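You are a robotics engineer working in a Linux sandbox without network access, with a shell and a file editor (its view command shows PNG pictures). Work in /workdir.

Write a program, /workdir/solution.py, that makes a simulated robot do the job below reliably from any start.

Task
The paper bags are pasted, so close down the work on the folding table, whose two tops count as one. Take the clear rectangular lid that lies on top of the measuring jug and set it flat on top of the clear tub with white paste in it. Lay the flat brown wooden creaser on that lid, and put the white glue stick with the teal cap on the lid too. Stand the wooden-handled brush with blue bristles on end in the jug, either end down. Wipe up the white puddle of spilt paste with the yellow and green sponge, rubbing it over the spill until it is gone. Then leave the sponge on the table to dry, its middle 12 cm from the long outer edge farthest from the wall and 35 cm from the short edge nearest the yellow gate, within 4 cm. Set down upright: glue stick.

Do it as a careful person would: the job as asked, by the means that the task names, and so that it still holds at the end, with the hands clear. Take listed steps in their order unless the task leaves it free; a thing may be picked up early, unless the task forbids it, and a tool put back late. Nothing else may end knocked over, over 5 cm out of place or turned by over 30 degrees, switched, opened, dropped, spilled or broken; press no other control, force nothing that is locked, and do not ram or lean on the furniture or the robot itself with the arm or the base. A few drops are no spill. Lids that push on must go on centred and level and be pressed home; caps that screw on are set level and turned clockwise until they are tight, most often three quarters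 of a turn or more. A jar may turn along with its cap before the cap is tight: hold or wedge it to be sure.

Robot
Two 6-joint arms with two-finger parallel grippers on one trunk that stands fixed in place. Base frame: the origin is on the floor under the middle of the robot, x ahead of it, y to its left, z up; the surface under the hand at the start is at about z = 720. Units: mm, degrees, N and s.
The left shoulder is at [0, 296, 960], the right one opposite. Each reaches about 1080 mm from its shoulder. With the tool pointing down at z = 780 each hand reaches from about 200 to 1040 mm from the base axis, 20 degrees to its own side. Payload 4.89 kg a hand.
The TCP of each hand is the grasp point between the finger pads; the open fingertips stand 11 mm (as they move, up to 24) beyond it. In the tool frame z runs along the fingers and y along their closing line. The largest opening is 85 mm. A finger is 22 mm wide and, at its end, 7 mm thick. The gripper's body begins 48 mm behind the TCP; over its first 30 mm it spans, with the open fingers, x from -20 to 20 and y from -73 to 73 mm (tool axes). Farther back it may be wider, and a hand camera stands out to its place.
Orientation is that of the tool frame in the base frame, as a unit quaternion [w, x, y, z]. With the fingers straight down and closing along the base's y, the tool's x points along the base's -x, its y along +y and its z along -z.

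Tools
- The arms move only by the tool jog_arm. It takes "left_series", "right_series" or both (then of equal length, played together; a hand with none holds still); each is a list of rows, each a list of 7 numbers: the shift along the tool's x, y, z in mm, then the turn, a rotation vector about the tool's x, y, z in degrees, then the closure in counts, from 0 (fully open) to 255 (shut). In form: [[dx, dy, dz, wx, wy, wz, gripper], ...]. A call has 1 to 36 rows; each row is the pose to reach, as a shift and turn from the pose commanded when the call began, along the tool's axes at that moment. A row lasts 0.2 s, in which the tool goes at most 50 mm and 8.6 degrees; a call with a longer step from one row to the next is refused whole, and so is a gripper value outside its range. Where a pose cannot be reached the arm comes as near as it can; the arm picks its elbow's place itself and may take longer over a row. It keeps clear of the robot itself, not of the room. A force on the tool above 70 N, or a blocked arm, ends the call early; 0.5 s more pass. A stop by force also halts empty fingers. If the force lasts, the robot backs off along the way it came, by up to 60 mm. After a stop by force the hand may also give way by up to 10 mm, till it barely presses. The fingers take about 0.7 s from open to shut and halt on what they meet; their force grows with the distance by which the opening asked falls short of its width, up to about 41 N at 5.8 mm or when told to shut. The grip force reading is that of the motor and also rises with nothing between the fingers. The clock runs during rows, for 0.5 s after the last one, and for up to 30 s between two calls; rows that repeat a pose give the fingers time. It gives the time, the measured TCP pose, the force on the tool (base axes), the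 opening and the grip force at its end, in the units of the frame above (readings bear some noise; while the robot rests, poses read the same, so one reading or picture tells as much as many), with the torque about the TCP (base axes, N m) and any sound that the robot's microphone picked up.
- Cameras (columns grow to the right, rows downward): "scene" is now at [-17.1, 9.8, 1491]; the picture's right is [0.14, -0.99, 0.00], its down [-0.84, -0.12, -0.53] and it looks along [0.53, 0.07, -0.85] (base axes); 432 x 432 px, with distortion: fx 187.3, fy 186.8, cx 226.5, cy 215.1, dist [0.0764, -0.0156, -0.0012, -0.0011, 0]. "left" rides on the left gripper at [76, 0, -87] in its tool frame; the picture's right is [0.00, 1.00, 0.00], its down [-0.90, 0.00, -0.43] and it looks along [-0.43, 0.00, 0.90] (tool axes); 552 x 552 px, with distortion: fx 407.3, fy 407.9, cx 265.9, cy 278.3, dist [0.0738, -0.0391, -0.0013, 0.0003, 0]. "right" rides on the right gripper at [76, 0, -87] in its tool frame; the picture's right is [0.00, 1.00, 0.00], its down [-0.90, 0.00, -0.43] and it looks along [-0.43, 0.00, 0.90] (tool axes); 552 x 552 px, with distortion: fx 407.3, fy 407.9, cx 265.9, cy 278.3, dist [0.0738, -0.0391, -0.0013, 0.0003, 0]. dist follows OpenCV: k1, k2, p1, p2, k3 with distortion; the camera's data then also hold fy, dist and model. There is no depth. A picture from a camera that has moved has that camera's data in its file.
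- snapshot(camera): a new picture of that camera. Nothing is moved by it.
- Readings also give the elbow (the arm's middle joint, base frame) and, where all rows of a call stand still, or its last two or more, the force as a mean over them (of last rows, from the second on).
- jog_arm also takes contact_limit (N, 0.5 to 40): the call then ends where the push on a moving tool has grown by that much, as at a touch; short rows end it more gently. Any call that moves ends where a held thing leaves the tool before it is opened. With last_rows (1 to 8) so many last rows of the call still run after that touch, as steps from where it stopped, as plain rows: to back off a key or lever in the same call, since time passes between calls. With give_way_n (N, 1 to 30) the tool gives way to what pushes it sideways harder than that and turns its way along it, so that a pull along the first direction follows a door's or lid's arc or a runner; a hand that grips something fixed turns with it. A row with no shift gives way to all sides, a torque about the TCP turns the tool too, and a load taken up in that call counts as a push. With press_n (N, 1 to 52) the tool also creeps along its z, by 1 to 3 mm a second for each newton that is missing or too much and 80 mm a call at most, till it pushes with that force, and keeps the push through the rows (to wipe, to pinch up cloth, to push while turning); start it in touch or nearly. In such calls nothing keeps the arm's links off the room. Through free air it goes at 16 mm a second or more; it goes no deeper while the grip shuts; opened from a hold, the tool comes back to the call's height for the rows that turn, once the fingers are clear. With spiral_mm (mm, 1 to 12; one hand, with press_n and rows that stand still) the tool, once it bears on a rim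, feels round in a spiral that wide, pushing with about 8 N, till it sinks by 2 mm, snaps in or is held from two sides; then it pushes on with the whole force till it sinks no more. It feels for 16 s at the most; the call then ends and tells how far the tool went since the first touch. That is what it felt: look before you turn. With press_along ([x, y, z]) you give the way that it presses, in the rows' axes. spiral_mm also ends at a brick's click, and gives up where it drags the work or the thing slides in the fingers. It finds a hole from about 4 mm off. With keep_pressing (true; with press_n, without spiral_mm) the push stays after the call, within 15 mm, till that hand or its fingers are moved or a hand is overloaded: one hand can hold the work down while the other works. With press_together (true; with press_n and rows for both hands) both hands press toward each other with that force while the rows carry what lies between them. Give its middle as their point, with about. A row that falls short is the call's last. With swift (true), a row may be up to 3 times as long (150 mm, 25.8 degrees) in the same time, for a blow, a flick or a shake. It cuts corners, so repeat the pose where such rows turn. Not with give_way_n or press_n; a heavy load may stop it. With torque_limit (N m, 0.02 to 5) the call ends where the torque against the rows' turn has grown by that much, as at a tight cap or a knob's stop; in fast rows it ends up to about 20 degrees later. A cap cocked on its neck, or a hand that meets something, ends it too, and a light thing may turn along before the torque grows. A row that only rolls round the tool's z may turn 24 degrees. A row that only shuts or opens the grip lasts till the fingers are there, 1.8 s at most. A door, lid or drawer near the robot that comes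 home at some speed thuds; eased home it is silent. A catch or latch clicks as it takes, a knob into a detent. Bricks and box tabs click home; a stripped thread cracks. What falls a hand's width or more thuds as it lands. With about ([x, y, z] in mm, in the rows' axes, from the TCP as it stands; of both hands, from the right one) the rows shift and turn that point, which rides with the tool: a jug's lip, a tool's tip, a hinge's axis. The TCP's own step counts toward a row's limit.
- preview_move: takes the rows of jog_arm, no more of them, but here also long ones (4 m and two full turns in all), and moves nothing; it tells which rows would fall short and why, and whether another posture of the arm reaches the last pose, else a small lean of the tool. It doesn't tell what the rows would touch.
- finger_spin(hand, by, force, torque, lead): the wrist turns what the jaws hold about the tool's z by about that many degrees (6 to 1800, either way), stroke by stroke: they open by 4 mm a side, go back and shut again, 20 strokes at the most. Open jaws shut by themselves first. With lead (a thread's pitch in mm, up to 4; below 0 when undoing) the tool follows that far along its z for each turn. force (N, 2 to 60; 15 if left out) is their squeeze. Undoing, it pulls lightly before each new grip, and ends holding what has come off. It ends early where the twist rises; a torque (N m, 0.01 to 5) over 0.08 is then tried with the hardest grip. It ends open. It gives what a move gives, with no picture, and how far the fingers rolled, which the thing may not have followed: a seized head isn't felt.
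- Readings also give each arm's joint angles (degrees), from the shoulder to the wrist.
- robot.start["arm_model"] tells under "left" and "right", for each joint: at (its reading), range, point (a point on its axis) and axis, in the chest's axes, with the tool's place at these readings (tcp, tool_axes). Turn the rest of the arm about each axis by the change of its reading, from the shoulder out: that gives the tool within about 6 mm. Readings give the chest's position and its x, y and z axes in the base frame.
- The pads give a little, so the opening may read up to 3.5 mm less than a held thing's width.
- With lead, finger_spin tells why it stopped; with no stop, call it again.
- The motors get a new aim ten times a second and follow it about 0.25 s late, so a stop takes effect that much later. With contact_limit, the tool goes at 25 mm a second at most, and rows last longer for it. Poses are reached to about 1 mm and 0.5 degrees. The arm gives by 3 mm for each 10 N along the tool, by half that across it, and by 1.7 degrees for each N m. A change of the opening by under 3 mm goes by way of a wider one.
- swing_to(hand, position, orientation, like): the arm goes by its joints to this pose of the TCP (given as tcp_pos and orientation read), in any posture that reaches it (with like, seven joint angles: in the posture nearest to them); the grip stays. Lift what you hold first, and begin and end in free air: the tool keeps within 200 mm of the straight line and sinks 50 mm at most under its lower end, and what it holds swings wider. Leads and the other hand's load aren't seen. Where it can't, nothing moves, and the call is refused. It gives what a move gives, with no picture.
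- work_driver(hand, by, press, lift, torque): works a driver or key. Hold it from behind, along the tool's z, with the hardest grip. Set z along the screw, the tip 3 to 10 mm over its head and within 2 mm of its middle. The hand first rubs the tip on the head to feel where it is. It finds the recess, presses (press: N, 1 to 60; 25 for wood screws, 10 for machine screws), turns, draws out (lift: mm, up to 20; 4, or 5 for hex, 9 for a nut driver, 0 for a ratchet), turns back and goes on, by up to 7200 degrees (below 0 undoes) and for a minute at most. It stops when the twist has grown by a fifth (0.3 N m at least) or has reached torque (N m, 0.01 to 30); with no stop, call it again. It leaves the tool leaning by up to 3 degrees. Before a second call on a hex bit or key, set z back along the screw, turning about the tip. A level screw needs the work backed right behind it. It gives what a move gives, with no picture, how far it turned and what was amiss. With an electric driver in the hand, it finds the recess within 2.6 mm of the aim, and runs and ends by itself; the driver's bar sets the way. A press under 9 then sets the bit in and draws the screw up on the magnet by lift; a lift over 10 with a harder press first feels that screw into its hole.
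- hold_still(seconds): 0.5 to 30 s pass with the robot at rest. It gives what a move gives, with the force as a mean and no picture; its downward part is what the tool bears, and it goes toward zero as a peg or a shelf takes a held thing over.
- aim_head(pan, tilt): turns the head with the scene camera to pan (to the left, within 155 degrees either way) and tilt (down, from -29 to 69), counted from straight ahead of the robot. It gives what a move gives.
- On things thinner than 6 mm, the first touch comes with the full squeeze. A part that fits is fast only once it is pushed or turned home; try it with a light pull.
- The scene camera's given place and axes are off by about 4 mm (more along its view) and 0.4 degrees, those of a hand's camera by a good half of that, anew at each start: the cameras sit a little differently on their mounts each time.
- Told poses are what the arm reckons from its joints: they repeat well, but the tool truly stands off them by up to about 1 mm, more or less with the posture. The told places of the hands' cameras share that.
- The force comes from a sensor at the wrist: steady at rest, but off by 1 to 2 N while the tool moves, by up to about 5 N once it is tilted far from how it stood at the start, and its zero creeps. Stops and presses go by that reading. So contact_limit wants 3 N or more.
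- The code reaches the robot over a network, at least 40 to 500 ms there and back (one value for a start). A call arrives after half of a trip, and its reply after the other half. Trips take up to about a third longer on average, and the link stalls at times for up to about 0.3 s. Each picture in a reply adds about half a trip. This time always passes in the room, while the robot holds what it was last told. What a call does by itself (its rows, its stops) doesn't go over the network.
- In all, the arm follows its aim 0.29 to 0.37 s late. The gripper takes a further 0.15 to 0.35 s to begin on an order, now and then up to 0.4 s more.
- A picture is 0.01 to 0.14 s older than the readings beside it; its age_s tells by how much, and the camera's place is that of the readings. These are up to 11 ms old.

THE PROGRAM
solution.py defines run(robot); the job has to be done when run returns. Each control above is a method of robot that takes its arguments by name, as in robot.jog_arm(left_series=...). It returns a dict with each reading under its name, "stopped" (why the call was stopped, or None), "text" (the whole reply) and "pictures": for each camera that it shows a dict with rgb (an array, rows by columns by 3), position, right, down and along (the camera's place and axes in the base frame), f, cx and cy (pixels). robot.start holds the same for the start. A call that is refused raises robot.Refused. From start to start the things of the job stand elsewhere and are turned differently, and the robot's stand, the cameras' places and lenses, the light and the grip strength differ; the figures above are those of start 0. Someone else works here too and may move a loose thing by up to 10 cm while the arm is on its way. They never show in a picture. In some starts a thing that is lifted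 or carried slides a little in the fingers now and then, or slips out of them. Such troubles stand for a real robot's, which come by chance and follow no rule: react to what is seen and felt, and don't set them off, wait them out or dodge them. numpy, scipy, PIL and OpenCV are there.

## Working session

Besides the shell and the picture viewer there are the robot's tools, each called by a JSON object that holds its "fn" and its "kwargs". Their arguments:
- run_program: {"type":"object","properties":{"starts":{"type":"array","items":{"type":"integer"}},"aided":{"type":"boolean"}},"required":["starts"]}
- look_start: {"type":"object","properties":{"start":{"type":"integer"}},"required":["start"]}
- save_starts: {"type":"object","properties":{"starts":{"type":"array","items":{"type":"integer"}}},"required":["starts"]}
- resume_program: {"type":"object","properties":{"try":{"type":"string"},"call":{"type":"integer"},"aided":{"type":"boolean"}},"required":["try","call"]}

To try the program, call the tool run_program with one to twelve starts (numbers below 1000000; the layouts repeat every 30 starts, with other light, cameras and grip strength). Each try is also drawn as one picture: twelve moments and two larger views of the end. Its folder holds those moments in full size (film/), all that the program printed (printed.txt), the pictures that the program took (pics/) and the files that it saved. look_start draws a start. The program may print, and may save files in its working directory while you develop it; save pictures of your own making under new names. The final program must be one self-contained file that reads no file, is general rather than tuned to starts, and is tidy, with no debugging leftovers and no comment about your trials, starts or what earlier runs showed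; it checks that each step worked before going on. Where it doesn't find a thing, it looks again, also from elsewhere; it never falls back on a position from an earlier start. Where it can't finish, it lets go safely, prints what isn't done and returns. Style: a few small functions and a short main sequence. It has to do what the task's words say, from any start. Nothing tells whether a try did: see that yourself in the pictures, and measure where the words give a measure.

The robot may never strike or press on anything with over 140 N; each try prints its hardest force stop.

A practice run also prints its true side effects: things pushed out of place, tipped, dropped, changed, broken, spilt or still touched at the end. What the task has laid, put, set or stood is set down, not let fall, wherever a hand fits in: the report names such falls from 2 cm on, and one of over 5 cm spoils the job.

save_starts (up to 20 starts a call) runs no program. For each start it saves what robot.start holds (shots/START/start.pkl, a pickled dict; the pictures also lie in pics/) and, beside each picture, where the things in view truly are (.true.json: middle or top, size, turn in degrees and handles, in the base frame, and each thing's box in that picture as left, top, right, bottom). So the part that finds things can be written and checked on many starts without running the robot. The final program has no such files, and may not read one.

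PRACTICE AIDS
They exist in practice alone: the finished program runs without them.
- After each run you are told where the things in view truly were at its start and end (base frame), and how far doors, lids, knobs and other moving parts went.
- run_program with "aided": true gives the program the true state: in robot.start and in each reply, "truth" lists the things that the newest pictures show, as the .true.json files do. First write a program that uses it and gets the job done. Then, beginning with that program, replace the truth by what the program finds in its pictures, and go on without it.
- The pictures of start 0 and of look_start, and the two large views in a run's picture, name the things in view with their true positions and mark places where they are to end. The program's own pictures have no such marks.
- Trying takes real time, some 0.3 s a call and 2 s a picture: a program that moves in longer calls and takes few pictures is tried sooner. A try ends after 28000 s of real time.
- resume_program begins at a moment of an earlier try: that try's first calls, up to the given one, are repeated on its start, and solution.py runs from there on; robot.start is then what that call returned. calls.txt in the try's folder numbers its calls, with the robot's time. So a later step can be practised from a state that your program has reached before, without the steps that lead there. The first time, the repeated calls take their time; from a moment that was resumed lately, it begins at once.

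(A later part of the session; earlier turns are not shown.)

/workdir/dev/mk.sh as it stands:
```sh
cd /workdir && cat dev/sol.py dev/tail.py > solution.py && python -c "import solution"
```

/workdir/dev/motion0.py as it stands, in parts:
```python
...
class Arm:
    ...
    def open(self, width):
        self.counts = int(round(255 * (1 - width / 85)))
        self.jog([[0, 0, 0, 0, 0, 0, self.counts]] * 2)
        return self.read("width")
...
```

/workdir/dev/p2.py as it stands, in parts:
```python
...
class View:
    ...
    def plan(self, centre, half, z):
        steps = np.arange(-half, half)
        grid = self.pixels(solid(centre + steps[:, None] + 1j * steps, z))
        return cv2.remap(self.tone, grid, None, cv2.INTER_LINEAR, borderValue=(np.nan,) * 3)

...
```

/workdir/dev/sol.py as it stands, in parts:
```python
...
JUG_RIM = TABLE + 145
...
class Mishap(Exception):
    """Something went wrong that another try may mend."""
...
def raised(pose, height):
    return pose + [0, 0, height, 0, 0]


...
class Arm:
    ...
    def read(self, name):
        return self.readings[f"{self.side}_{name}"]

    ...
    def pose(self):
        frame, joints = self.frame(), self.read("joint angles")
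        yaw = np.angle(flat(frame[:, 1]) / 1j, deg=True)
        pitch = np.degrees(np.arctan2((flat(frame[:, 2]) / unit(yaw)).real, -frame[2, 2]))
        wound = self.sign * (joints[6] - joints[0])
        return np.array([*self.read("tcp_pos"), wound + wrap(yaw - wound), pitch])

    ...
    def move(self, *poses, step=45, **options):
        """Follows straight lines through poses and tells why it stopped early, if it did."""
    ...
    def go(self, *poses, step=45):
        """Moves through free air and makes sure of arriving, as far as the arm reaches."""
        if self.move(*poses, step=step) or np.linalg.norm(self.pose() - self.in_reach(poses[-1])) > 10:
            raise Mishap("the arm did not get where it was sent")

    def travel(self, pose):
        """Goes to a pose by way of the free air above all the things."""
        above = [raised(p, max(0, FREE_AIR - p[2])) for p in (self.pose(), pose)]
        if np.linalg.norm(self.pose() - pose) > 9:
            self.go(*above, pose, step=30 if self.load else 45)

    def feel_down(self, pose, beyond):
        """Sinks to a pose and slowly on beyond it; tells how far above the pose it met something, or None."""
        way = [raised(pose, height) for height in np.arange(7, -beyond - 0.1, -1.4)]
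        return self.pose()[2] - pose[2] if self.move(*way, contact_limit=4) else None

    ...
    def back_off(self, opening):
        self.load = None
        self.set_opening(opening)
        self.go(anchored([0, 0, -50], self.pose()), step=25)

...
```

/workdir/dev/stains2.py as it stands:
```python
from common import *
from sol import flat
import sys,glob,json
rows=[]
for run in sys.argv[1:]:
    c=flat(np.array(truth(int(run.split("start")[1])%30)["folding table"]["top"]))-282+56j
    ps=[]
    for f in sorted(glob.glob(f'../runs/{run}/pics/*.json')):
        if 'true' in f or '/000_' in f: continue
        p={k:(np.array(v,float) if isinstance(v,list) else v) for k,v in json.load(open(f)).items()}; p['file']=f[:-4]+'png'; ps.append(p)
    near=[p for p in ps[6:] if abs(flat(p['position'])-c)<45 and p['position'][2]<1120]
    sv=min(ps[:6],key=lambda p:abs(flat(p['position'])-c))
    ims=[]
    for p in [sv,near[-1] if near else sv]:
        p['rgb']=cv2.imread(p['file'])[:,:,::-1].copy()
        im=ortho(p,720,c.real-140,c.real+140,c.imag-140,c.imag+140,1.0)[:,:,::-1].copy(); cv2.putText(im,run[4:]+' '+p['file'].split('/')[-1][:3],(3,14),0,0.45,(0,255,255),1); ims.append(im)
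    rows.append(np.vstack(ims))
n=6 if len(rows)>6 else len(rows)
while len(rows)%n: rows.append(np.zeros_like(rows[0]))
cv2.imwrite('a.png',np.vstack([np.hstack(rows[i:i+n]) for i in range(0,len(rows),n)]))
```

```bash
cd /workdir && sed -n 800,1180p solution.py
```

```text
        """A ring of points, or else its own outline, laid around a thing; no points if it has not been seen."""
        ring = FORMS[name][0].outline if ring is None else ring
        return flat(placed(self.place_of(name), solid(ring, 0))) if name in self.seen else ring[:0]

    def obstacles(self, *names):
        """The other things as clouds of points; the last is the paper, the jug's rim and where its handle may be."""
        clouds = [cloud(sighting) for other, sighting in self.seen.items() if other not in (*names, "table")]
        handle = prism(self.around("jug", JUG_HANDLE), JUG_RIM - 15, JUG_RIM - 50, JUG_RIM - 85)
        return clouds + [np.vstack([self.paper, handle, prism(self.around("jug", JUG_MOUTH), JUG_RIM)])]

    def gaps(self, clouds, pose, opening, load=None):
        """How far each cloud keeps from the hand and from what it holds."""
        bodies = [(pose, hand_boxes(opening))]
        if load:
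            corners = prism(load.form.outline, 0, load.form.height)
            bodies.append((held(pose, load.grip), np.array([[corners.min(0), corners.max(0)]])))
        nearby = [points[abs(flat(points) - flat(pose)) < 280] for points in clouds]
        return np.array([min(clearance(points, *body) for body in bodies) for points in nearby])

    def strain(self, arm, clouds, pose, opening, load=None):
        """How awkward it is to come down to a pose; infinite if it cannot be done."""
        slack = min(arm.slack(pose), arm.slack(raised(pose, 50)))
        if slack < 0:
            return np.inf
        gaps = self.gaps(clouds, pose, opening, load)
        if gaps[:-1].min(initial=0) < -10:
            return np.inf
        crowding = np.maximum(25 - gaps, 0) ** 2
        tight = crowding[:-1].sum() + crowding[-1] / 4 + max(30 - slack, 0) ** 2 / 4
        twist, crossing = abs(pose[3] - arm.azimuth(flat(pose))), max(-arm.sign * pose[1], 0)
        return tight + twist / 4 + crossing / 2 + 400 * sum(alike(pose, miss) for miss in self.misses)

    def goals(self, name, form):
        """The poses in which a thing may be left."""
        host, spots, level, yaws = form.goal
        base = self.corner() if host == "table" else self.place_of(host)
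        goals = [pose_at(flat(base) + spot * unit(base[3]), level, base[3] + yaw) for spot, yaw in product(spots, yaws)]
        taken = [s.pose for other, s in self.seen.items() if other != name and s.pose[2] == level == LID_FLOOR]
        goals = [goal for goal in goals if all(abs(flat(goal - other)) > 57 for other in taken)] or goals
        return [anchored(form.foot, goal + [0, 0, 0, 0, 90]) for goal in goals] if form.foot else goals

    def plan_release(self, arm, load, clouds):
        poses = [arm.wound(holding(goal, load.grip)) for goal in self.goals(load.name, load.form)]
        costs = [self.strain(arm, clouds, pose, load.form.opening, load) + abs(pose[3] - load.source[3]) / 8
                 for pose in poses]
        return Plan(min(costs), arm, load, poses[np.argmin(costs)])

    def loads(self, name, arm):
        """Yields the ways in which an arm may hold a thing where it lies."""
        _, seen, place = self.seen[name]
        for form, turn in ((seen, 0), (seen.reverse, 180), (seen.aside, 0)):
            for grip in form.grips if form else ():
                yield Load(name, form, grip, arm.wound(holding(place + [0, 0, 0, turn, 0], grip)))

    def overhang(self, name, xy):
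        """How far a point of the lid juts out beyond the rim that bears it, so that a finger would tip it."""
        host = {TUB_RIM: "tub", JUG_RIM: "jug"}.get(self.place_of(name)[2])
        if name != "lid" or not host:
            return 0
        rim = self.around(host)
        toward = (xy - rim[self.over(name, rim), None]) / unit(np.arange(0, 360, 10))
        return toward.real.min(0, initial=100).max(initial=0)

    def plan_grip(self, name, arms):
        """The arm and grip with which a thing is best taken and then set down where it belongs."""
        clouds, options, plans = self.obstacles(name), defaultdict(list), []
        for arm in arms:
            for load in self.loads(name, arm):
                cost = self.strain(arm, clouds, load.source, load.form.opening) + load.grip.cost
                cost += 30 * self.overhang(name, flat(load.source))
                options[arm, load.source[4]].append(Plan(cost + 30 * (arm is not self.arm), arm, load, load.source))
        for similar in options.values():
            for plan in sorted(similar, key=lambda p: p.cost)[:4]:
                plans.append(plan._replace(cost=plan.cost + self.plan_release(plan.arm, plan.load, clouds).cost))
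        best = min(plans, key=lambda p: p.cost)
        if best.cost == np.inf:
            raise Stuck(f"no hand can take the {name} to its place")
        return best

    def carry(self, arm, pose):
        """Takes the load to a pose, nowhere higher than it must go to pass over the other things."""
        here, clouds = arm.pose(), self.obstacles(arm.load.name)
        way = np.linspace(raised(here, 25), pose, 18)
        way[1:-1, 2] = min(here[2] + 45, pose[2])
        for point in way:
            point[:] = arm.in_reach(point)
            while point[2] < FREE_AIR + 150 and self.gaps(clouds, point, arm.load.form.width, arm.load).min() < 15:
                point[2] += 8
        way[:, 2] = ndimage.maximum_filter1d(way[:, 2], 3)
        arm.go(raised(here, 4), raised(here, 15), *way, pose, step=28)

    def approach(self, name, come_near):
        """Comes near a thing and makes sure that it is still where it was seen; else finds it and comes again."""
        trusted = False
        for _ in range(4):
            plan = come_near()
            if trusted or self.still_there(name, plan.arm.view()):
                return plan
            before = self.place_of(name)
            self.find(name, plan.arm, plan.pose[3])
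            trusted = abs(flat(self.place_of(name) - before)) < 6
        raise Mishap(f"the {name} does not stay put")

    def way_out(self, name):
        """The shift that makes room for a hand around a flat thing on the table; 0 if none is needed."""
        (_, form, place), clouds = self.seen[name], self.obstacles(name)
        if not form.thin or place[2] != TABLE:
            return 0

        def cost(shift):
            return 12 * abs(shift) + min(
                self.strain(arm, clouds, load.source + pose_at(shift, 0), load.form.opening, load if shift else None)
                for arm in self.arms for load in self.loads(name, arm))

        return min([0, *np.outer((30, 60), unit(np.arange(0, 360, 30))).flat], key=cost)

    def slide(self, name, shift):
        """Draws a flat thing along the table under the shut fingertips."""
        (_, form, place), clouds, arm = self.seen[name], self.obstacles(name), self.arm
        on_top = [arm.wound(pose_at(flat(place), TABLE + form.height + tip(0), yaw)) for yaw in range(0, 360, 30)]
        pose, arm.opening = min(on_top, key=lambda p: self.strain(arm, clouds, p, 0)), 0
        arm.travel(raised(pose, 25))
        if arm.feel_down(pose, 10) is not None:
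            arm.move(arm.pose() + pose_at(shift, 0), step=6, press_n=5)
        arm.back_off(0)

    def push_lid_flat(self):
        """If the lid leans on a ledge, pushes its high edge off; tells whether it did."""
        lid, arm, clouds = self.leaning_lid(), self.arm, self.obstacles("lid")
        if lid is None:
            return False
        ends = [arm.wound(lid + [0, 0, 3 + tip(50), turn, 0]) for turn in (180, 0)]
        end, arm.opening = min(ends, key=lambda pose: self.strain(arm, clouds, pose, 50)), 50
        start = end + pose_at(125 * unit(lid[3]), 0)
        arm.travel(raised(start, 35))
        if arm.feel_down(start, 0) is None:
            arm.move(end, contact_limit=6)
        arm.back_off(50)
        self.seen["lid"] = Sighting(1, FORMS["lid"][0], pose_at(flat(lid) - 40 * unit(lid[3]), TABLE))
        return True

    def draw_out(self, arm):
        """Draws the load sideways, just off the table, if the jug's handle or the tub's rim might catch it."""
        name, low, points = arm.load.name, raised(arm.pose(), 20), np.vstack(self.obstacles(arm.load.name))
        tall = flat(points[points[:, 2] > TABLE + 20])
        eaves = np.r_[self.around("jug", JUG_HANDLE), self.around("tub")]

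        def cost(shift):
            return abs(shift) + 10 * sum(self.over(name, tall - part * shift, 5).sum() for part in (0.5, 1, 1))

        if self.place_of(name)[2] == TABLE and self.over(name, eaves).any():
            shift = min(np.outer(range(20, 180, 20), unit(np.arange(0, 360, 15))).flat, key=cost)
            arm.go(low, low + pose_at(shift, 0), step=20)

    def pick(self, name, arms=None):
        """Takes a thing and tells which arm holds it."""
        def hover():
            plan = self.plan_grip(name, arms or self.arms)
            self.use(plan.arm)
            self.aim, plan.arm.opening = plan.pose, plan.load.form.opening
            plan.arm.travel(raised(plan.pose, 50))
            return plan

        self.find(name, arms and arms[0])
        if shift := self.way_out(name):
            self.slide(name, shift)
            self.find(name)
        _, arm, load, pose = self.approach(name, hover)
        if not arm.take(load.form, pose):
            arm.back_off(load.form.opening)
            raise Mishap(f"the fingers missed the {name}")
        arm.load = load._replace(source=arm.pose())
        self.draw_out(arm)
        return arm

    def lower(self, arm):
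        """Brings the load to its place and down until it bears there."""
        load = arm.load

        def hover():
            plan = self.plan_release(arm, load, self.obstacles(load.name))
            if plan.cost == np.inf:
                raise Mishap(f"the {load.name} cannot be set down with this grip")
            self.aim, goal = plan.pose, held(plan.pose, load.grip)
            height = JUG_RIM + 30 if load.form.foot else goal[2] + 35
            self.carry(arm, holding(pose_at(flat(goal), height, goal[3]), load.grip))
            return plan

        host = load.form.goal.host
        pose = (hover() if host == "table" else self.approach(host, hover)).pose
        if load.form.foot:
            level, above = arm.pose(), raised(pose, JUG_RIM + 24 - placed(held(pose, load.grip), load.form.foot)[2])
            arm.go(raised(level, max(0, above[2] - level[2] - 40)), above, step=28)
        met = arm.feel_down(pose, 12)
        if met is None or met > 22:
            raise Mishap(f"the {load.name} did not come down where it should")

    def release(self, arm):
        self.seen[arm.load.name] = Sighting(1, arm.load.form, held(arm.pose(), arm.load.grip))
        arm.back_off(arm.load.form.opening)

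    def let_go(self):
        """Puts back whatever a hand still holds; what it has lost is then looked for under it."""
        for arm in self.arms:
            if arm.load and not arm.is_empty():
                self.carry(arm, raised(arm.load.source, 30))
                arm.feel_down(arm.load.source, 12)
            if arm.load:
                self.release(arm)

    def strokes(self, arm, stain):
        """Hand poses that take the sponge round and round over a stain, keeping clear of the other things."""
        load, clouds, centre, options = arm.load, self.obstacles("sponge", "spill")[:-1], stain.mean(), []
        lengthwise, azimuth = np.angle(((stain - centre) ** 2).sum(), deg=True) / 2, arm.azimuth(centre)
        line = centre + spiral(np.clip(spread(stain), 15, 35))
        for yaw in azimuth + wrap(lengthwise + np.array([0, 45, -45, 90]) - azimuth, 180):
            way = [pose_at(xy, load.source[2], yaw) for xy in line]
            options.append([p for p in way if arm.slack(p) > 0 and self.gaps(clouds, p, 50, load).min() > 10])
        return max(options, key=len)

    def rub(self, arm, stain):
        """Rubs slowly and from the middle out, so that the sponge soaks the paste up and does not push it along."""
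        way = self.strokes(arm, stain)
        if not way:
            raise Stuck("the sponge cannot get at the spill")
        self.carry(arm, raised(way[0], 20))
        if arm.feel_down(way[0], 12) is None:
            raise Mishap("the sponge did not meet the table")
        level = arm.pose()[2] - way[0][2]
        arm.move(*[raised(pose, level) for pose in way], step=9, press_n=5)


# The steps, each with its check

def all_is_found(bench):
    return bench.seen.keys() == FORMS.keys()


def jug_is_covered(bench):
    return bench.place_of("lid")[2] == JUG_RIM


def lid_misfit(bench):
    """How far the lid lies off the tub, in multiples of what is allowed when it is set on."""
    lid, tub = bench.place_of("lid"), bench.place_of("tub")
    off, skew = within(tub, flat(lid)), wrap(lid[3] - tub[3], 180)
    return max(abs(off.real) / 8, abs(off.imag) / 6, abs(skew) / 5) if lid[2] == TUB_RIM else np.inf


def lid_is_on(bench):
    return not jug_is_covered(bench) and bench.spot("lid", [bench.find("tub")], [TUB_RIM]) and lid_misfit(bench) < 1


def is_on_lid(bench, name):
    """Things on the lid may hide its rim; it then counts as lying where it was last seen."""
    view = bench.find("tub")
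    bench.spot("lid", [view], [TUB_RIM])
    if lid_misfit(bench) > 2.5 or not bench.spot(name, [view]):
        return False
    _, form, pose = bench.seen[name]
    return pose[2] == LID_FLOOR and not form.foot and bench.over("lid", flat(pose), -10 - abs(form.outline).mean())


def brush_is_in(bench):
    """The brush's colours show over the jug's floor, and not because it lies across the rim."""
    if jug_is_covered(bench):
        raise Stuck("the lid is still on the jug")
    view = bench.find("jug")
    jug = flat(bench.place_of("jug"))
    shows = any(abs(view.cast(blob, JUG_FLOOR) - jug).min() < 45 for blob in view.blobs(FORMS["brush"][0].hues))
    return shows and not bench.spot("brush", [bench.look(bench.arm, jug, TABLE + 560)], [JUG_RIM])


def is_wiped_up(bench):
    bench.find_stains()
    if bench.stains:
        return False
    bench.find("sponge")
    return abs(within(bench.corner(), flat(bench.place_of("sponge"))) - DRYING_SPOT) < 15


def hands_are_clear(bench):
    return all(alike(arm.pose(), arm.rest) for arm in bench.arms)


def put(bench, name, arms=None):
    arm = bench.pick(name, arms)
    bench.lower(arm)
    bench.release(arm)


def put_lid(bench):
    """A lid that has slipped is laid flat first; pushed off one ledge, it may come down on the other."""
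    if bench.misses and bench.push_lid_flat():
        bench.push_lid_flat()
    bench.find("lid")
    arm = bench.plan_grip("lid", bench.arms).arm
    if not arm.camera_shift.any():
        bench.true_camera(arm, "lid")
        bench.find("tub", arm)
    put(bench, "lid", [arm])


def put_on_lid(bench, name):
    if lid_misfit(bench) > 2.5 and not ensure(bench, LID):
        raise Stuck("the lid is not on the tub")
    put(bench, name)


def lean_brush(bench, arm):
    """Leans the standing brush toward the jug's rim as far as there is room for the hand."""
    form, grip, jug = arm.load.form, arm.load.grip, bench.obstacles("brush")[-1:]
    brush = held(arm.pose(), grip)
    foot = placed(brush, form.foot) + [0, 0, 0.5]
    leaning = [holding(anchored(form.foot, np.r_[foot, brush[3], 90 - lean]), grip) for lean in range(3, 19, 3)]
    arm.go(arm.pose(), *takewhile(lambda pose: bench.gaps(jug, pose, form.opening)[0] > 8, leaning))


def stand_brush(bench):
    arm = bench.pick("brush")
    bench.lower(arm)
    if arm.load.form.foot:
        lean_brush(bench, arm)
    bench.release(arm)


def wipe_up(bench):
    """Goes over each stain twice: first for the bulk of the paste, then for the film under it."""
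    arm = bench.pick("sponge", [bench.nearest(flat(bench.place_of("spill")))])
    for stain in 2 * bench.stains:
        bench.rub(arm, stain)
    bench.lower(arm)
    bench.release(arm)


def clear_hands(bench):
    for arm in bench.arms:
        arm.park()


Step = namedtuple("Step", "title is_done do")
STOCK = Step("finding all the things", all_is_found, Handler.take_stock)
LID = Step("lid on the tub", lid_is_on, put_lid)
CREASER = Step("creaser on the lid", partial(is_on_lid, name="creaser"), partial(put_on_lid, name="creaser"))
GLUE = Step("glue stick on the lid", partial(is_on_lid, name="glue stick"), partial(put_on_lid, name="glue stick"))
BRUSH = Step("brush in the jug", brush_is_in, stand_brush)
SPILL = Step("spill wiped and sponge laid out", is_wiped_up, wipe_up)
HANDS = Step("hands clear", hands_are_clear, clear_hands)


def ensure(bench, step):
    """Tries a step until its check passes, and tells whether it did."""
    try:
        for tried in range(TRIES + 1):
            try:
                bench.let_go()
                if step.is_done(bench):
                    return True
                if tried < TRIES:
                    step.do(bench)
            except (Mishap, bench.robot.Refused) as mishap:
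                print("Trying again:", mishap)
                bench.misses.append(bench.aim)
        raise Stuck("it did not work in several tries")
    except Stuck as reason:
        print(f"Not done: {step.title} ({reason})")
        return False


def run(robot):
    """Does the steps in their order, then makes sure that what was put away earlier is still in place."""
    bench = Handler(robot)
    done = [step for step in (STOCK, LID, CREASER, GLUE, BRUSH, SPILL) if ensure(bench, step)]
    for step in (CREASER, GLUE, BRUSH):
        if step in done:
            ensure(bench, step)
    ensure(bench, HANDS)
```

```bash
cd /workdir/dev && python stains2.py $(ls -d ../runs/040_start* | sed 's#../runs/##'); ls -la a.png
```

```text
-rw-r--r-- 1 agent agent 2145044 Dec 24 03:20 a.png
```

View /workdir/dev/a.png

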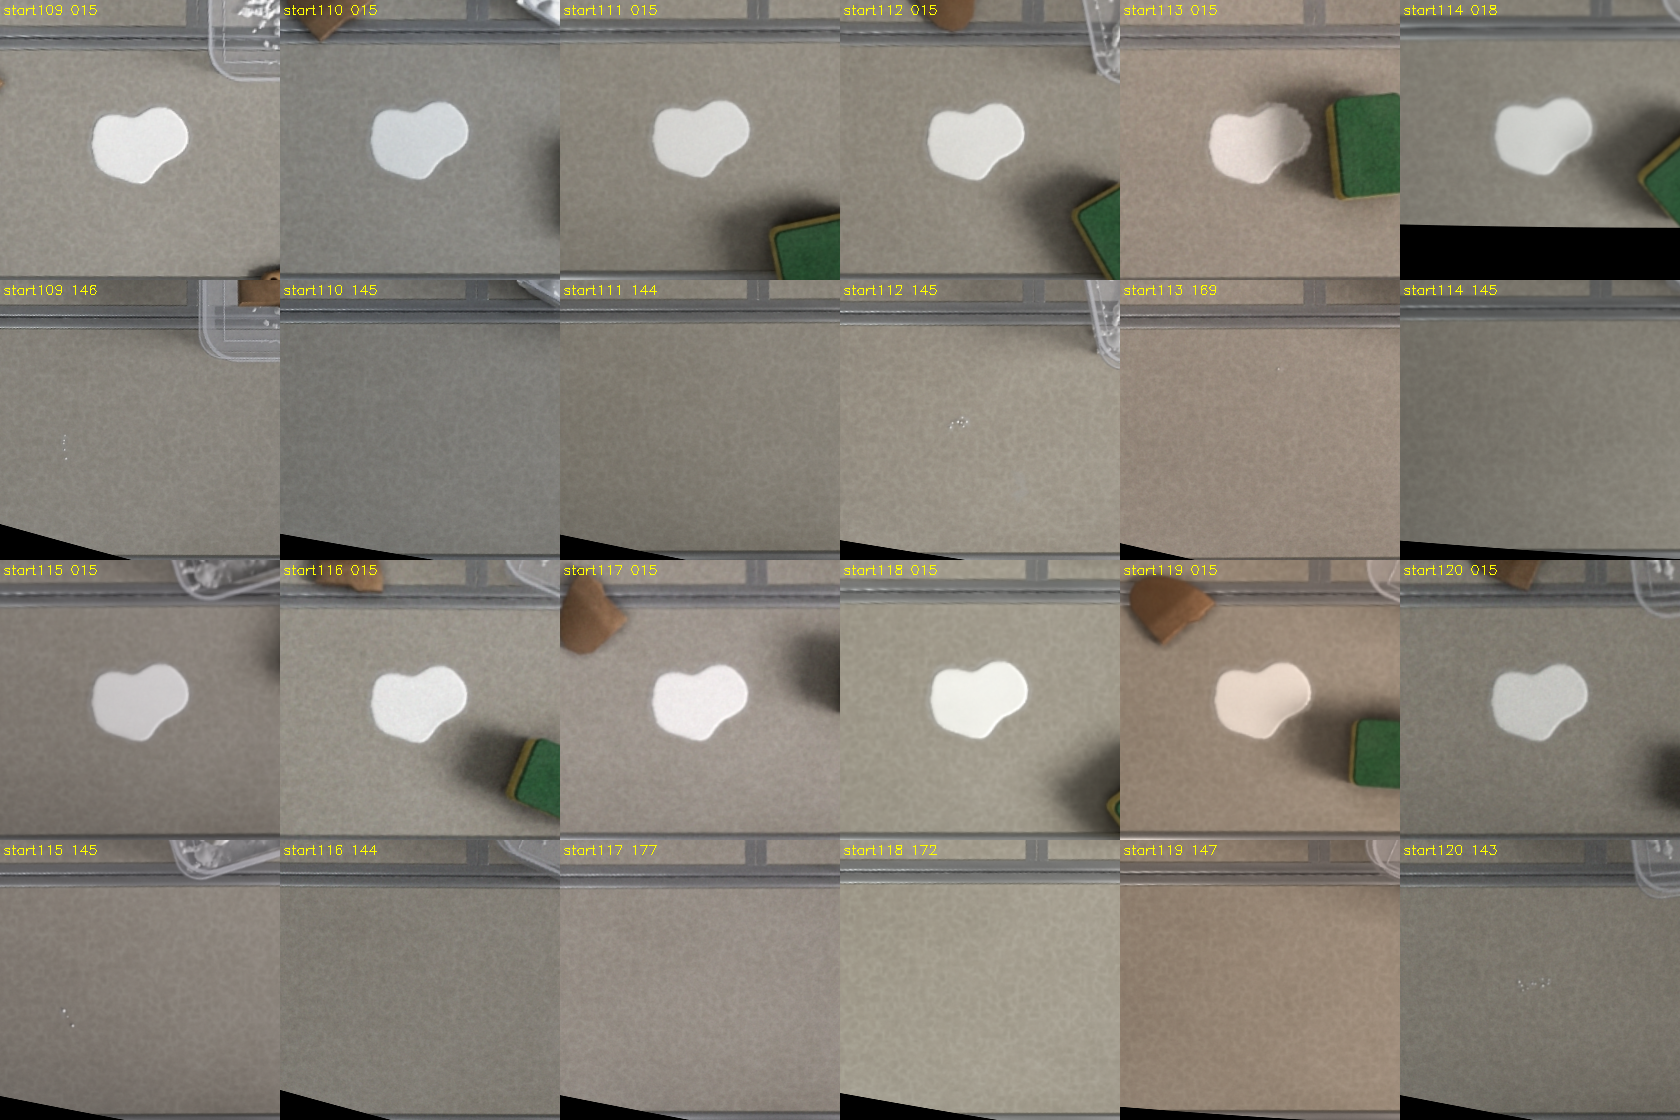

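```bash
cd /workdir && python - <<'EOF'
s = open('dev/sol.py').read()
old = '''    def feel_down(self, pose, beyond):
'''
new = '''    def descend(self, pose):
        """Goes to a pose, and from the height of the tallest thing on so gently that a touch stops it."""
        self.travel(raised(pose, max(0, JUG_RIM + 40 - pose[2])))
        if self.move(pose, contact_limit=5):
            self.back_off(self.opening)
            raise Mishap("something is in the hand's way")

    def feel_down(self, pose, beyond):
'''
assert s.count(old) == 1
s = s.replace(old, new)
old = '''            plan.arm.travel(raised(plan.pose, 50))
'''
new = '''            plan.arm.descend(raised(plan.pose, 50))
'''
assert s.count(old) == 1
s = s.replace(old, new)
open('dev/sol.py', 'w').write(s)
EOF
cp dev/sol.py dev/sol_v13.py && cp dev/sol.py solution.py && python -c "import ast;ast.parse(open('solution.py').read())" && diff dev/sol_v12.py solution.py; cat runs/044_start118/printed.txt | tail -30
```

```text
560a561,567
>     def descend(self, pose):
>         """Goes to a pose, and from the height of the tallest thing on so gently that a touch stops it."""
>         self.travel(raised(pose, max(0, JUG_RIM + 40 - pose[2])))
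>         if self.move(pose, contact_limit=5):
>             self.back_off(self.opening)
>             raise Mishap("something is in the hand's way")
> 
960c967
<             plan.arm.travel(raised(plan.pose, 50))
---
>             plan.arm.descend(raised(plan.pose, 50))
[ 644. -227.  906.  -16.  -30.] 208.7 [-0.1, 0.1, 0.1] [([608.0, -337.0, 792.0], 160.0)]
stopped in row 3 (right hand): the force on the tool changed by as much as was asked; the commanded pose now lies on the row's line, as far along as the tool got
[ 645. -226.  826.  -16.  -30.] 213.4 [0.1, 0.1, 0.1] [([608.0, -337.0, 792.0], 160.0)]
```

```bash
cd /workdir && python - <<'EOF'
s = open('dev/sol.py').read()
old = '''            self.back_off(self.opening)
            raise Mishap("something is in the hand's way")
'''
new = '''            self.go(raised(self.pose(), 50), step=25)
            raise Mishap("something is in the hand's way")
'''
assert s.count(old) == 1
s = s.replace(old, new)
open('dev/sol.py', 'w').write(s)
EOF
cp dev/sol.py dev/sol_v13.py && cp dev/sol.py solution.py && python -c "import ast;ast.parse(open('solution.py').read())"
```

```text
(no output)
```

{"fn": "run_program", "kwargs": {"starts": [118,121,122,123,124,125,126,127,128,129,130,131]}}

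```text
start 118: the program ran to its end; ended at 388 s after 132 calls; force stops 0; side effects: none; picture: runs/045_start118/film.png
truly, at the start (base frame, mm): tub lid middle [526.0, -359.0, 868.0], turned 162.0 degrees; paste tub middle [729.0, -13.0, 747.0], turned -159.0 degrees; wooden creaser middle [919.0, 285.0, 724.0], turned -176.0 degrees; glue stick middle [691.0, 106.0, 768.0], turned -96.0 degrees; paste brush middle [558.0, -202.0, 726.0], turned 164.0 degrees; measuring jug middle [512.0, -355.0, 792.0], turned 162.0 degrees; sponge middle [427.0, 27.0, 736.0]; folding table top [811.0, 150.0, 720.0], turned -90.0 degrees
truly, at the end (base frame, mm): tub lid middle [729.0, -12.0, 777.0], turned -159.0 degrees; paste tub middle [729.0, -13.0, 747.0], turned -159.0 degrees; wooden creaser middle [755.0, -5.0, 781.0], turned 135.0 degrees; glue stick middle [669.0, -9.0, 825.0], turned -75.0 degrees; paste brush middle [560.0, -377.0, 822.0], turned 150.0 degrees; measuring jug middle [512.0, -355.0, 792.0], turned 162.0 degrees; sponge middle [503.0, -100.0, 736.0]; folding table top [811.0, 150.0, 720.0], turned -90.0 degrees

start 121: the program ran to its end; ended at 353 s after 131 calls; force stops 0; side effects: none; picture: runs/045_start121/film.png
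truly, at the start (base frame, mm): tub lid middle [549.0, -307.0, 868.0], turned -95.0 degrees; paste tub middle [740.0, 144.0, 747.0], turned 83.0 degrees; wooden creaser middle [677.0, 383.0, 724.0], turned 93.0 degrees; glue stick middle [876.0, 407.0, 768.0], turned -14.0 degrees; paste brush middle [528.0, -64.0, 726.0], turned -142.0 degrees; measuring jug middle [548.0, -322.0, 792.0], turned -95.0 degrees; sponge middle [507.0, 139.0, 736.0]; folding table top [811.0, 200.0, 720.0], turned -90.0 degrees
truly, at the end (base frame, mm): tub lid middle [743.0, 144.0, 777.0], turned -96.0 degrees; paste tub middle [740.0, 144.0, 747.0], turned 83.0 degrees; wooden creaser middle [753.0, 173.0, 781.0], turned 136.0 degrees; glue stick middle [741.0, 111.0, 825.0], turned 69.0 degrees; paste brush middle [582.0, -313.0, 822.0], turned 167.0 degrees; measuring jug middle [547.0, -322.0, 792.0], turned -95.0 degrees; sponge middle [507.0, -54.0, 736.0]; folding table top [811.0, 200.0, 720.0], turned -90.0 degrees

start 122: the program ran to its end; ended at 418 s after 138 calls; force stops 0; side effects: none; picture: runs/045_start122/film.png
truly, at the start (base frame, mm): tub lid middle [660.0, -298.0, 868.0], turned 8.0 degrees; paste tub middle [750.0, 9.0, 747.0], turned 88.0 degrees; wooden creaser middle [714.0, 167.0, 724.0], turned 129.0 degrees; glue stick middle [839.0, 253.0, 768.0], turned -165.0 degrees; paste brush middle [458.0, -41.0, 726.0], turned -94.0 degrees; measuring jug middle [674.0, -296.0, 792.0], turned 8.0 degrees; sponge middle [587.0, 64.0, 736.0]; folding table top [861.0, 150.0, 720.0], turned -90.0 degrees
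truly, at the end (base frame, mm): tub lid middle [751.0, 8.0, 777.0], turned 88.0 degrees; paste tub middle [750.0, 9.0, 747.0], turned 88.0 degrees; wooden creaser middle [754.0, 33.0, 781.0], turned 113.0 degrees; glue stick middle [726.0, -41.0, 825.0], turned 134.0 degrees; paste brush middle [701.0, -299.0, 825.0], turned 178.0 degrees; measuring jug middle [674.0, -296.0, 792.0], turned 8.0 degrees; sponge middle [554.0, -96.0, 736.0]; folding table top [861.0, 150.0, 720.0], turned -90.0 degrees

start 123: the program ran to its end; ended at 418 s after 135 calls; force stops 0; side effects: none; picture: runs/045_start123/film.png
truly, at the start (base frame, mm): tub lid middle [672.0, -358.0, 868.0], turned -59.0 degrees; paste tub middle [880.0, -36.0, 747.0], turned -2.0 degrees; wooden creaser middle [563.0, 361.0, 724.0], turned 56.0 degrees; glue stick middle [717.0, 148.0, 768.0], turned -35.0 degrees; paste brush middle [516.0, -77.0, 726.0], turned 14.0 degrees; measuring jug middle [679.0, -371.0, 792.0], turned -59.0 degrees; sponge middle [623.0, 84.0, 736.0]; folding table top [861.0, 150.0, 720.0], turned -90.0 degrees
truly, at the end (base frame, mm): tub lid middle [879.0, -36.0, 777.0], turned -2.0 degrees; paste tub middle [880.0, -36.0, 747.0], turned -2.0 degrees; wooden creaser middle [849.0, -33.0, 781.0], turned -67.0 degrees; glue stick middle [934.0, -14.0, 825.0], turned -8.0 degrees; paste brush middle [712.0, -355.0, 825.0], turned -178.0 degrees; measuring jug middle [679.0, -371.0, 792.0], turned -59.0 degrees; sponge middle [553.0, -99.0, 736.0]; folding table top [861.0, 150.0, 720.0], turned -90.0 degrees

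start 124: the program ran to its end; ended at 395 s after 130 calls; force stops 0; side effects: none; picture: runs/045_start124/film.png
truly, at the start (base frame, mm): tub lid middle [666.0, -245.0, 868.0], turned -101.0 degrees; paste tub middle [738.0, 96.0, 747.0], turned -106.0 degrees; wooden creaser middle [619.0, 519.0, 724.0], turned -177.0 degrees; glue stick middle [775.0, 404.0, 768.0], turned 103.0 degrees; paste brush middle [442.0, -189.0, 726.0], turned 82.0 degrees; measuring jug middle [663.0, -259.0, 792.0], turned -101.0 degrees; sponge middle [582.0, 120.0, 736.0]; folding table top [811.0, 200.0, 720.0], turned -90.0 degrees
truly, at the end (base frame, mm): tub lid middle [737.0, 98.0, 777.0], turned -107.0 degrees; paste tub middle [738.0, 96.0, 747.0], turned -106.0 degrees; wooden creaser middle [731.0, 74.0, 781.0], turned 125.0 degrees; glue stick middle [730.0, 157.0, 825.0], turned 147.0 degrees; paste brush middle [701.0, -244.0, 822.0], turned -177.0 degrees; measuring jug middle [663.0, -259.0, 792.0], turned -101.0 degrees; sponge middle [512.0, -53.0, 736.0]; folding table top [811.0, 200.0, 720.0], turned -90.0 degrees

start 125: the program ran to its end; ended at 354 s after 131 calls; force stops 0; side effects: none; picture: runs/045_start125/film.png
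truly, at the start (base frame, mm): tub lid middle [624.0, -325.0, 868.0], turned -63.0 degrees; paste tub middle [680.0, -29.0, 747.0], turned -12.0 degrees; wooden creaser middle [624.0, 459.0, 724.0], turned -118.0 degrees; glue stick middle [765.0, 129.0, 768.0], turned 78.0 degrees; paste brush middle [502.0, -282.0, 726.0], turned 86.0 degrees; measuring jug middle [631.0, -338.0, 792.0], turned -63.0 degrees; sponge middle [674.0, 141.0, 736.0]; folding table top [811.0, 150.0, 720.0], turned -90.0 degrees
truly, at the end (base frame, mm): tub lid middle [680.0, -27.0, 777.0], turned -12.0 degrees; paste tub middle [680.0, -29.0, 747.0], turned -12.0 degrees; wooden creaser middle [653.0, -19.0, 781.0], turned -76.0 degrees; glue stick middle [738.0, -13.0, 825.0], turned 97.0 degrees; paste brush middle [659.0, -331.0, 823.0], turned 166.0 degrees; measuring jug middle [630.0, -338.0, 792.0], turned -63.0 degrees; sponge middle [506.0, -94.0, 736.0]; folding table top [811.0, 150.0, 720.0], turned -90.0 degrees

start 126: the program ran to its end; ended at 372 s after 134 calls; force stops 0; side effects: none; picture: runs/045_start126/film.png
truly, at the start (base frame, mm): tub lid middle [673.0, -374.0, 868.0], turned 150.0 degrees; paste tub middle [706.0, -125.0, 747.0], turned 101.0 degrees; wooden creaser middle [620.0, 100.0, 724.0], turned -88.0 degrees; glue stick middle [771.0, 328.0, 768.0], turned -31.0 degrees; paste brush middle [521.0, -106.0, 726.0], turned 47.0 degrees; measuring jug middle [660.0, -367.0, 792.0], turned 150.0 degrees; sponge middle [490.0, 99.0, 736.0]; folding table top [861.0, 150.0, 720.0], turned -90.0 degrees
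truly, at the end (base frame, mm): tub lid middle [708.0, -126.0, 777.0], turned 100.0 degrees; paste tub middle [706.0, -125.0, 747.0], turned 101.0 degrees; wooden creaser middle [710.0, -154.0, 781.0], turned -25.0 degrees; glue stick middle [674.0, -79.0, 825.0], turned -140.0 degrees; paste brush middle [710.0, -381.0, 823.0], turned 166.0 degrees; measuring jug middle [660.0, -367.0, 792.0], turned 150.0 degrees; sponge middle [558.0, -102.0, 736.0]; folding table top [861.0, 150.0, 720.0], turned -90.0 degrees

start 127: the program ran to its end; ended at 374 s after 131 calls; force stops 0; side effects: none; picture: runs/045_start127/film.png
truly, at the start (base frame, mm): tub lid middle [663.0, -87.0, 868.0], turned -79.0 degrees; paste tub middle [757.0, 134.0, 747.0], turned -64.0 degrees; wooden creaser middle [736.0, 316.0, 724.0], turned -59.0 degrees; glue stick middle [832.0, 308.0, 768.0], turned -177.0 degrees; paste brush middle [500.0, -67.0, 726.0], turned -73.0 degrees; measuring jug middle [666.0, -101.0, 792.0], turned -79.0 degrees; sponge middle [592.0, 136.0, 736.0]; folding table top [811.0, 200.0, 720.0], turned -90.0 degrees; single paper bag middle [800.0, 524.0, 721.0]
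truly, at the end (base frame, mm): tub lid middle [760.0, 133.0, 777.0], turned 116.0 degrees; paste tub middle [757.0, 134.0, 747.0], turned -64.0 degrees; wooden creaser middle [768.0, 107.0, 781.0], turned -41.0 degrees; glue stick middle [714.0, 168.0, 825.0], turned 179.0 degrees; paste brush middle [693.0, -68.0, 823.0], turned -149.0 degrees; measuring jug middle [666.0, -102.0, 792.0], turned -79.0 degrees; sponge middle [505.0, -56.0, 736.0]; folding table top [811.0, 200.0, 720.0], turned -90.0 degrees

start 128: the program ran to its end; ended at 350 s after 130 calls; force stops 0; side effects: none; picture: runs/045_start128/film.png
truly, at the start (base frame, mm): tub lid middle [708.0, -108.0, 868.0], turned -77.0 degrees; paste tub middle [778.0, 146.0, 747.0], turned 144.0 degrees; wooden creaser middle [719.0, 357.0, 724.0], turned 176.0 degrees; glue stick middle [862.0, 342.0, 768.0], turned -27.0 degrees; paste brush middle [529.0, -140.0, 726.0], turned -51.0 degrees; measuring jug middle [711.0, -122.0, 792.0], turned -77.0 degrees; sponge middle [559.0, 65.0, 736.0]; folding table top [861.0, 200.0, 720.0], turned -90.0 degrees
truly, at the end (base frame, mm): tub lid middle [780.0, 148.0, 777.0], turned -37.0 degrees; paste tub middle [778.0, 146.0, 747.0], turned 144.0 degrees; wooden creaser middle [764.0, 161.0, 781.0], turned 138.0 degrees; glue stick middle [838.0, 134.0, 825.0], turned -34.0 degrees; paste brush middle [743.0, -100.0, 823.0], turned -168.0 degrees; measuring jug middle [711.0, -122.0, 792.0], turned -77.0 degrees; sponge middle [558.0, -47.0, 736.0]; folding table top [861.0, 200.0, 720.0], turned -90.0 degrees

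start 129: the program ran to its end; ended at 376 s after 130 calls; force stops 0; side effects: none; picture: runs/045_start129/film.png
truly, at the start (base frame, mm): tub lid middle [610.0, -305.0, 868.0], turned 102.0 degrees; paste tub middle [623.0, -9.0, 747.0], turned 46.0 degrees; wooden creaser middle [610.0, 227.0, 724.0], turned -124.0 degrees; glue stick middle [805.0, 292.0, 768.0], turned 79.0 degrees; paste brush middle [443.0, -344.0, 726.0], turned 78.0 degrees; measuring jug middle [607.0, -291.0, 792.0], turned 102.0 degrees; sponge middle [451.0, -150.0, 736.0]; folding table top [761.0, 100.0, 720.0], turned -90.0 degrees
truly, at the end (base frame, mm): tub lid middle [622.0, -9.0, 777.0], turned -134.0 degrees; paste tub middle [623.0, -9.0, 747.0], turned 46.0 degrees; wooden creaser middle [639.0, 10.0, 781.0], turned -80.0 degrees; glue stick middle [564.0, -30.0, 825.0], turned 124.0 degrees; paste brush middle [644.0, -304.0, 822.0], turned -179.0 degrees; measuring jug middle [606.0, -291.0, 792.0], turned 101.0 degrees; sponge middle [456.0, -150.0, 736.0]; folding table top [761.0, 100.0, 720.0], turned -90.0 degrees

start 130: the program ran to its end; ended at 379 s after 138 calls; force stops 0; side effects: none; picture: runs/045_start130/film.png
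truly, at the start (base frame, mm): tub lid middle [583.0, -321.0, 868.0], turned -75.0 degrees; paste tub middle [688.0, 37.0, 747.0], turned 57.0 degrees; wooden creaser middle [588.0, 380.0, 724.0], turned 163.0 degrees; glue stick middle [767.0, 296.0, 768.0], turned -60.0 degrees; paste brush middle [388.0, -330.0, 726.0], turned -61.0 degrees; measuring jug middle [587.0, -335.0, 792.0], turned -75.0 degrees; sponge middle [450.0, -24.0, 736.0]; folding table top [761.0, 100.0, 720.0], turned -90.0 degrees; single paper bag middle [750.0, 424.0, 721.0]
truly, at the end (base frame, mm): tub lid middle [687.0, 38.0, 777.0], turned 57.0 degrees; paste tub middle [688.0, 37.0, 747.0], turned 57.0 degrees; wooden creaser middle [707.0, 60.0, 781.0], turned 138.0 degrees; glue stick middle [633.0, 7.0, 825.0], turned -3.0 degrees; paste brush middle [618.0, -322.0, 823.0], turned 177.0 degrees; measuring jug middle [586.0, -335.0, 792.0], turned -75.0 degrees; sponge middle [455.0, -152.0, 736.0]; folding table top [761.0, 100.0, 720.0], turned -90.0 degrees

start 131: the program ran to its end; ended at 380 s after 135 calls; force stops 0; side effects: none; picture: runs/045_start131/film.png
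truly, at the start (base frame, mm): tub lid middle [581.0, -322.0, 868.0], turned -122.0 degrees; paste tub middle [721.0, 52.0, 747.0], turned -89.0 degrees; wooden creaser middle [580.0, 259.0, 724.0], turned -131.0 degrees; glue stick middle [684.0, 211.0, 768.0], turned -155.0 degrees; paste brush middle [542.0, -37.0, 726.0], turned 43.0 degrees; measuring jug middle [573.0, -335.0, 792.0], turned -122.0 degrees; sponge middle [367.0, -23.0, 736.0]; folding table top [761.0, 100.0, 720.0], turned -90.0 degrees
truly, at the end (base frame, mm): tub lid middle [721.0, 54.0, 777.0], turned -89.0 degrees; paste tub middle [721.0, 52.0, 747.0], turned -89.0 degrees; wooden creaser middle [713.0, 25.0, 781.0], turned -67.0 degrees; glue stick middle [691.0, 102.0, 825.0], turned -93.0 degrees; paste brush middle [616.0, -328.0, 823.0], turned 166.0 degrees; measuring jug middle [573.0, -334.0, 792.0], turned -122.0 degrees; sponge middle [449.0, -147.0, 736.0]; folding table top [761.0, 100.0, 720.0], turned -90.0 degrees
```

```bash
cd /workdir && for d in runs/045_start*; do echo "== $d: $(cat $d/printed.txt | tr '\n' '|')"; done; cd dev; python stains2.py $(ls -d ../runs/045_start* | sed 's#../runs/##'); ls ../runs/045_start122 ../runs/045_start122/film
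```

```text
== runs/045_start118: 
== runs/045_start121: 
== runs/045_start122: 
== runs/045_start123: 
== runs/045_start124: 
== runs/045_start125: 
== runs/045_start126: 
== runs/045_start127: 
== runs/045_start128: 
== runs/045_start129: 
== runs/045_start130: 
== runs/045_start131: 
../runs/045_start122:
calls.txt
film
film.png
pics
printed.txt
solution.py

../runs/045_start122/film:
00_0s.png
01_19s.png
02_63s.png
03_93s.png
04_116s.png
05_142s.png
06_172s.png
07_210s.png
08_251s.png
09_314s.png
10_371s.png
11_418s.png
```

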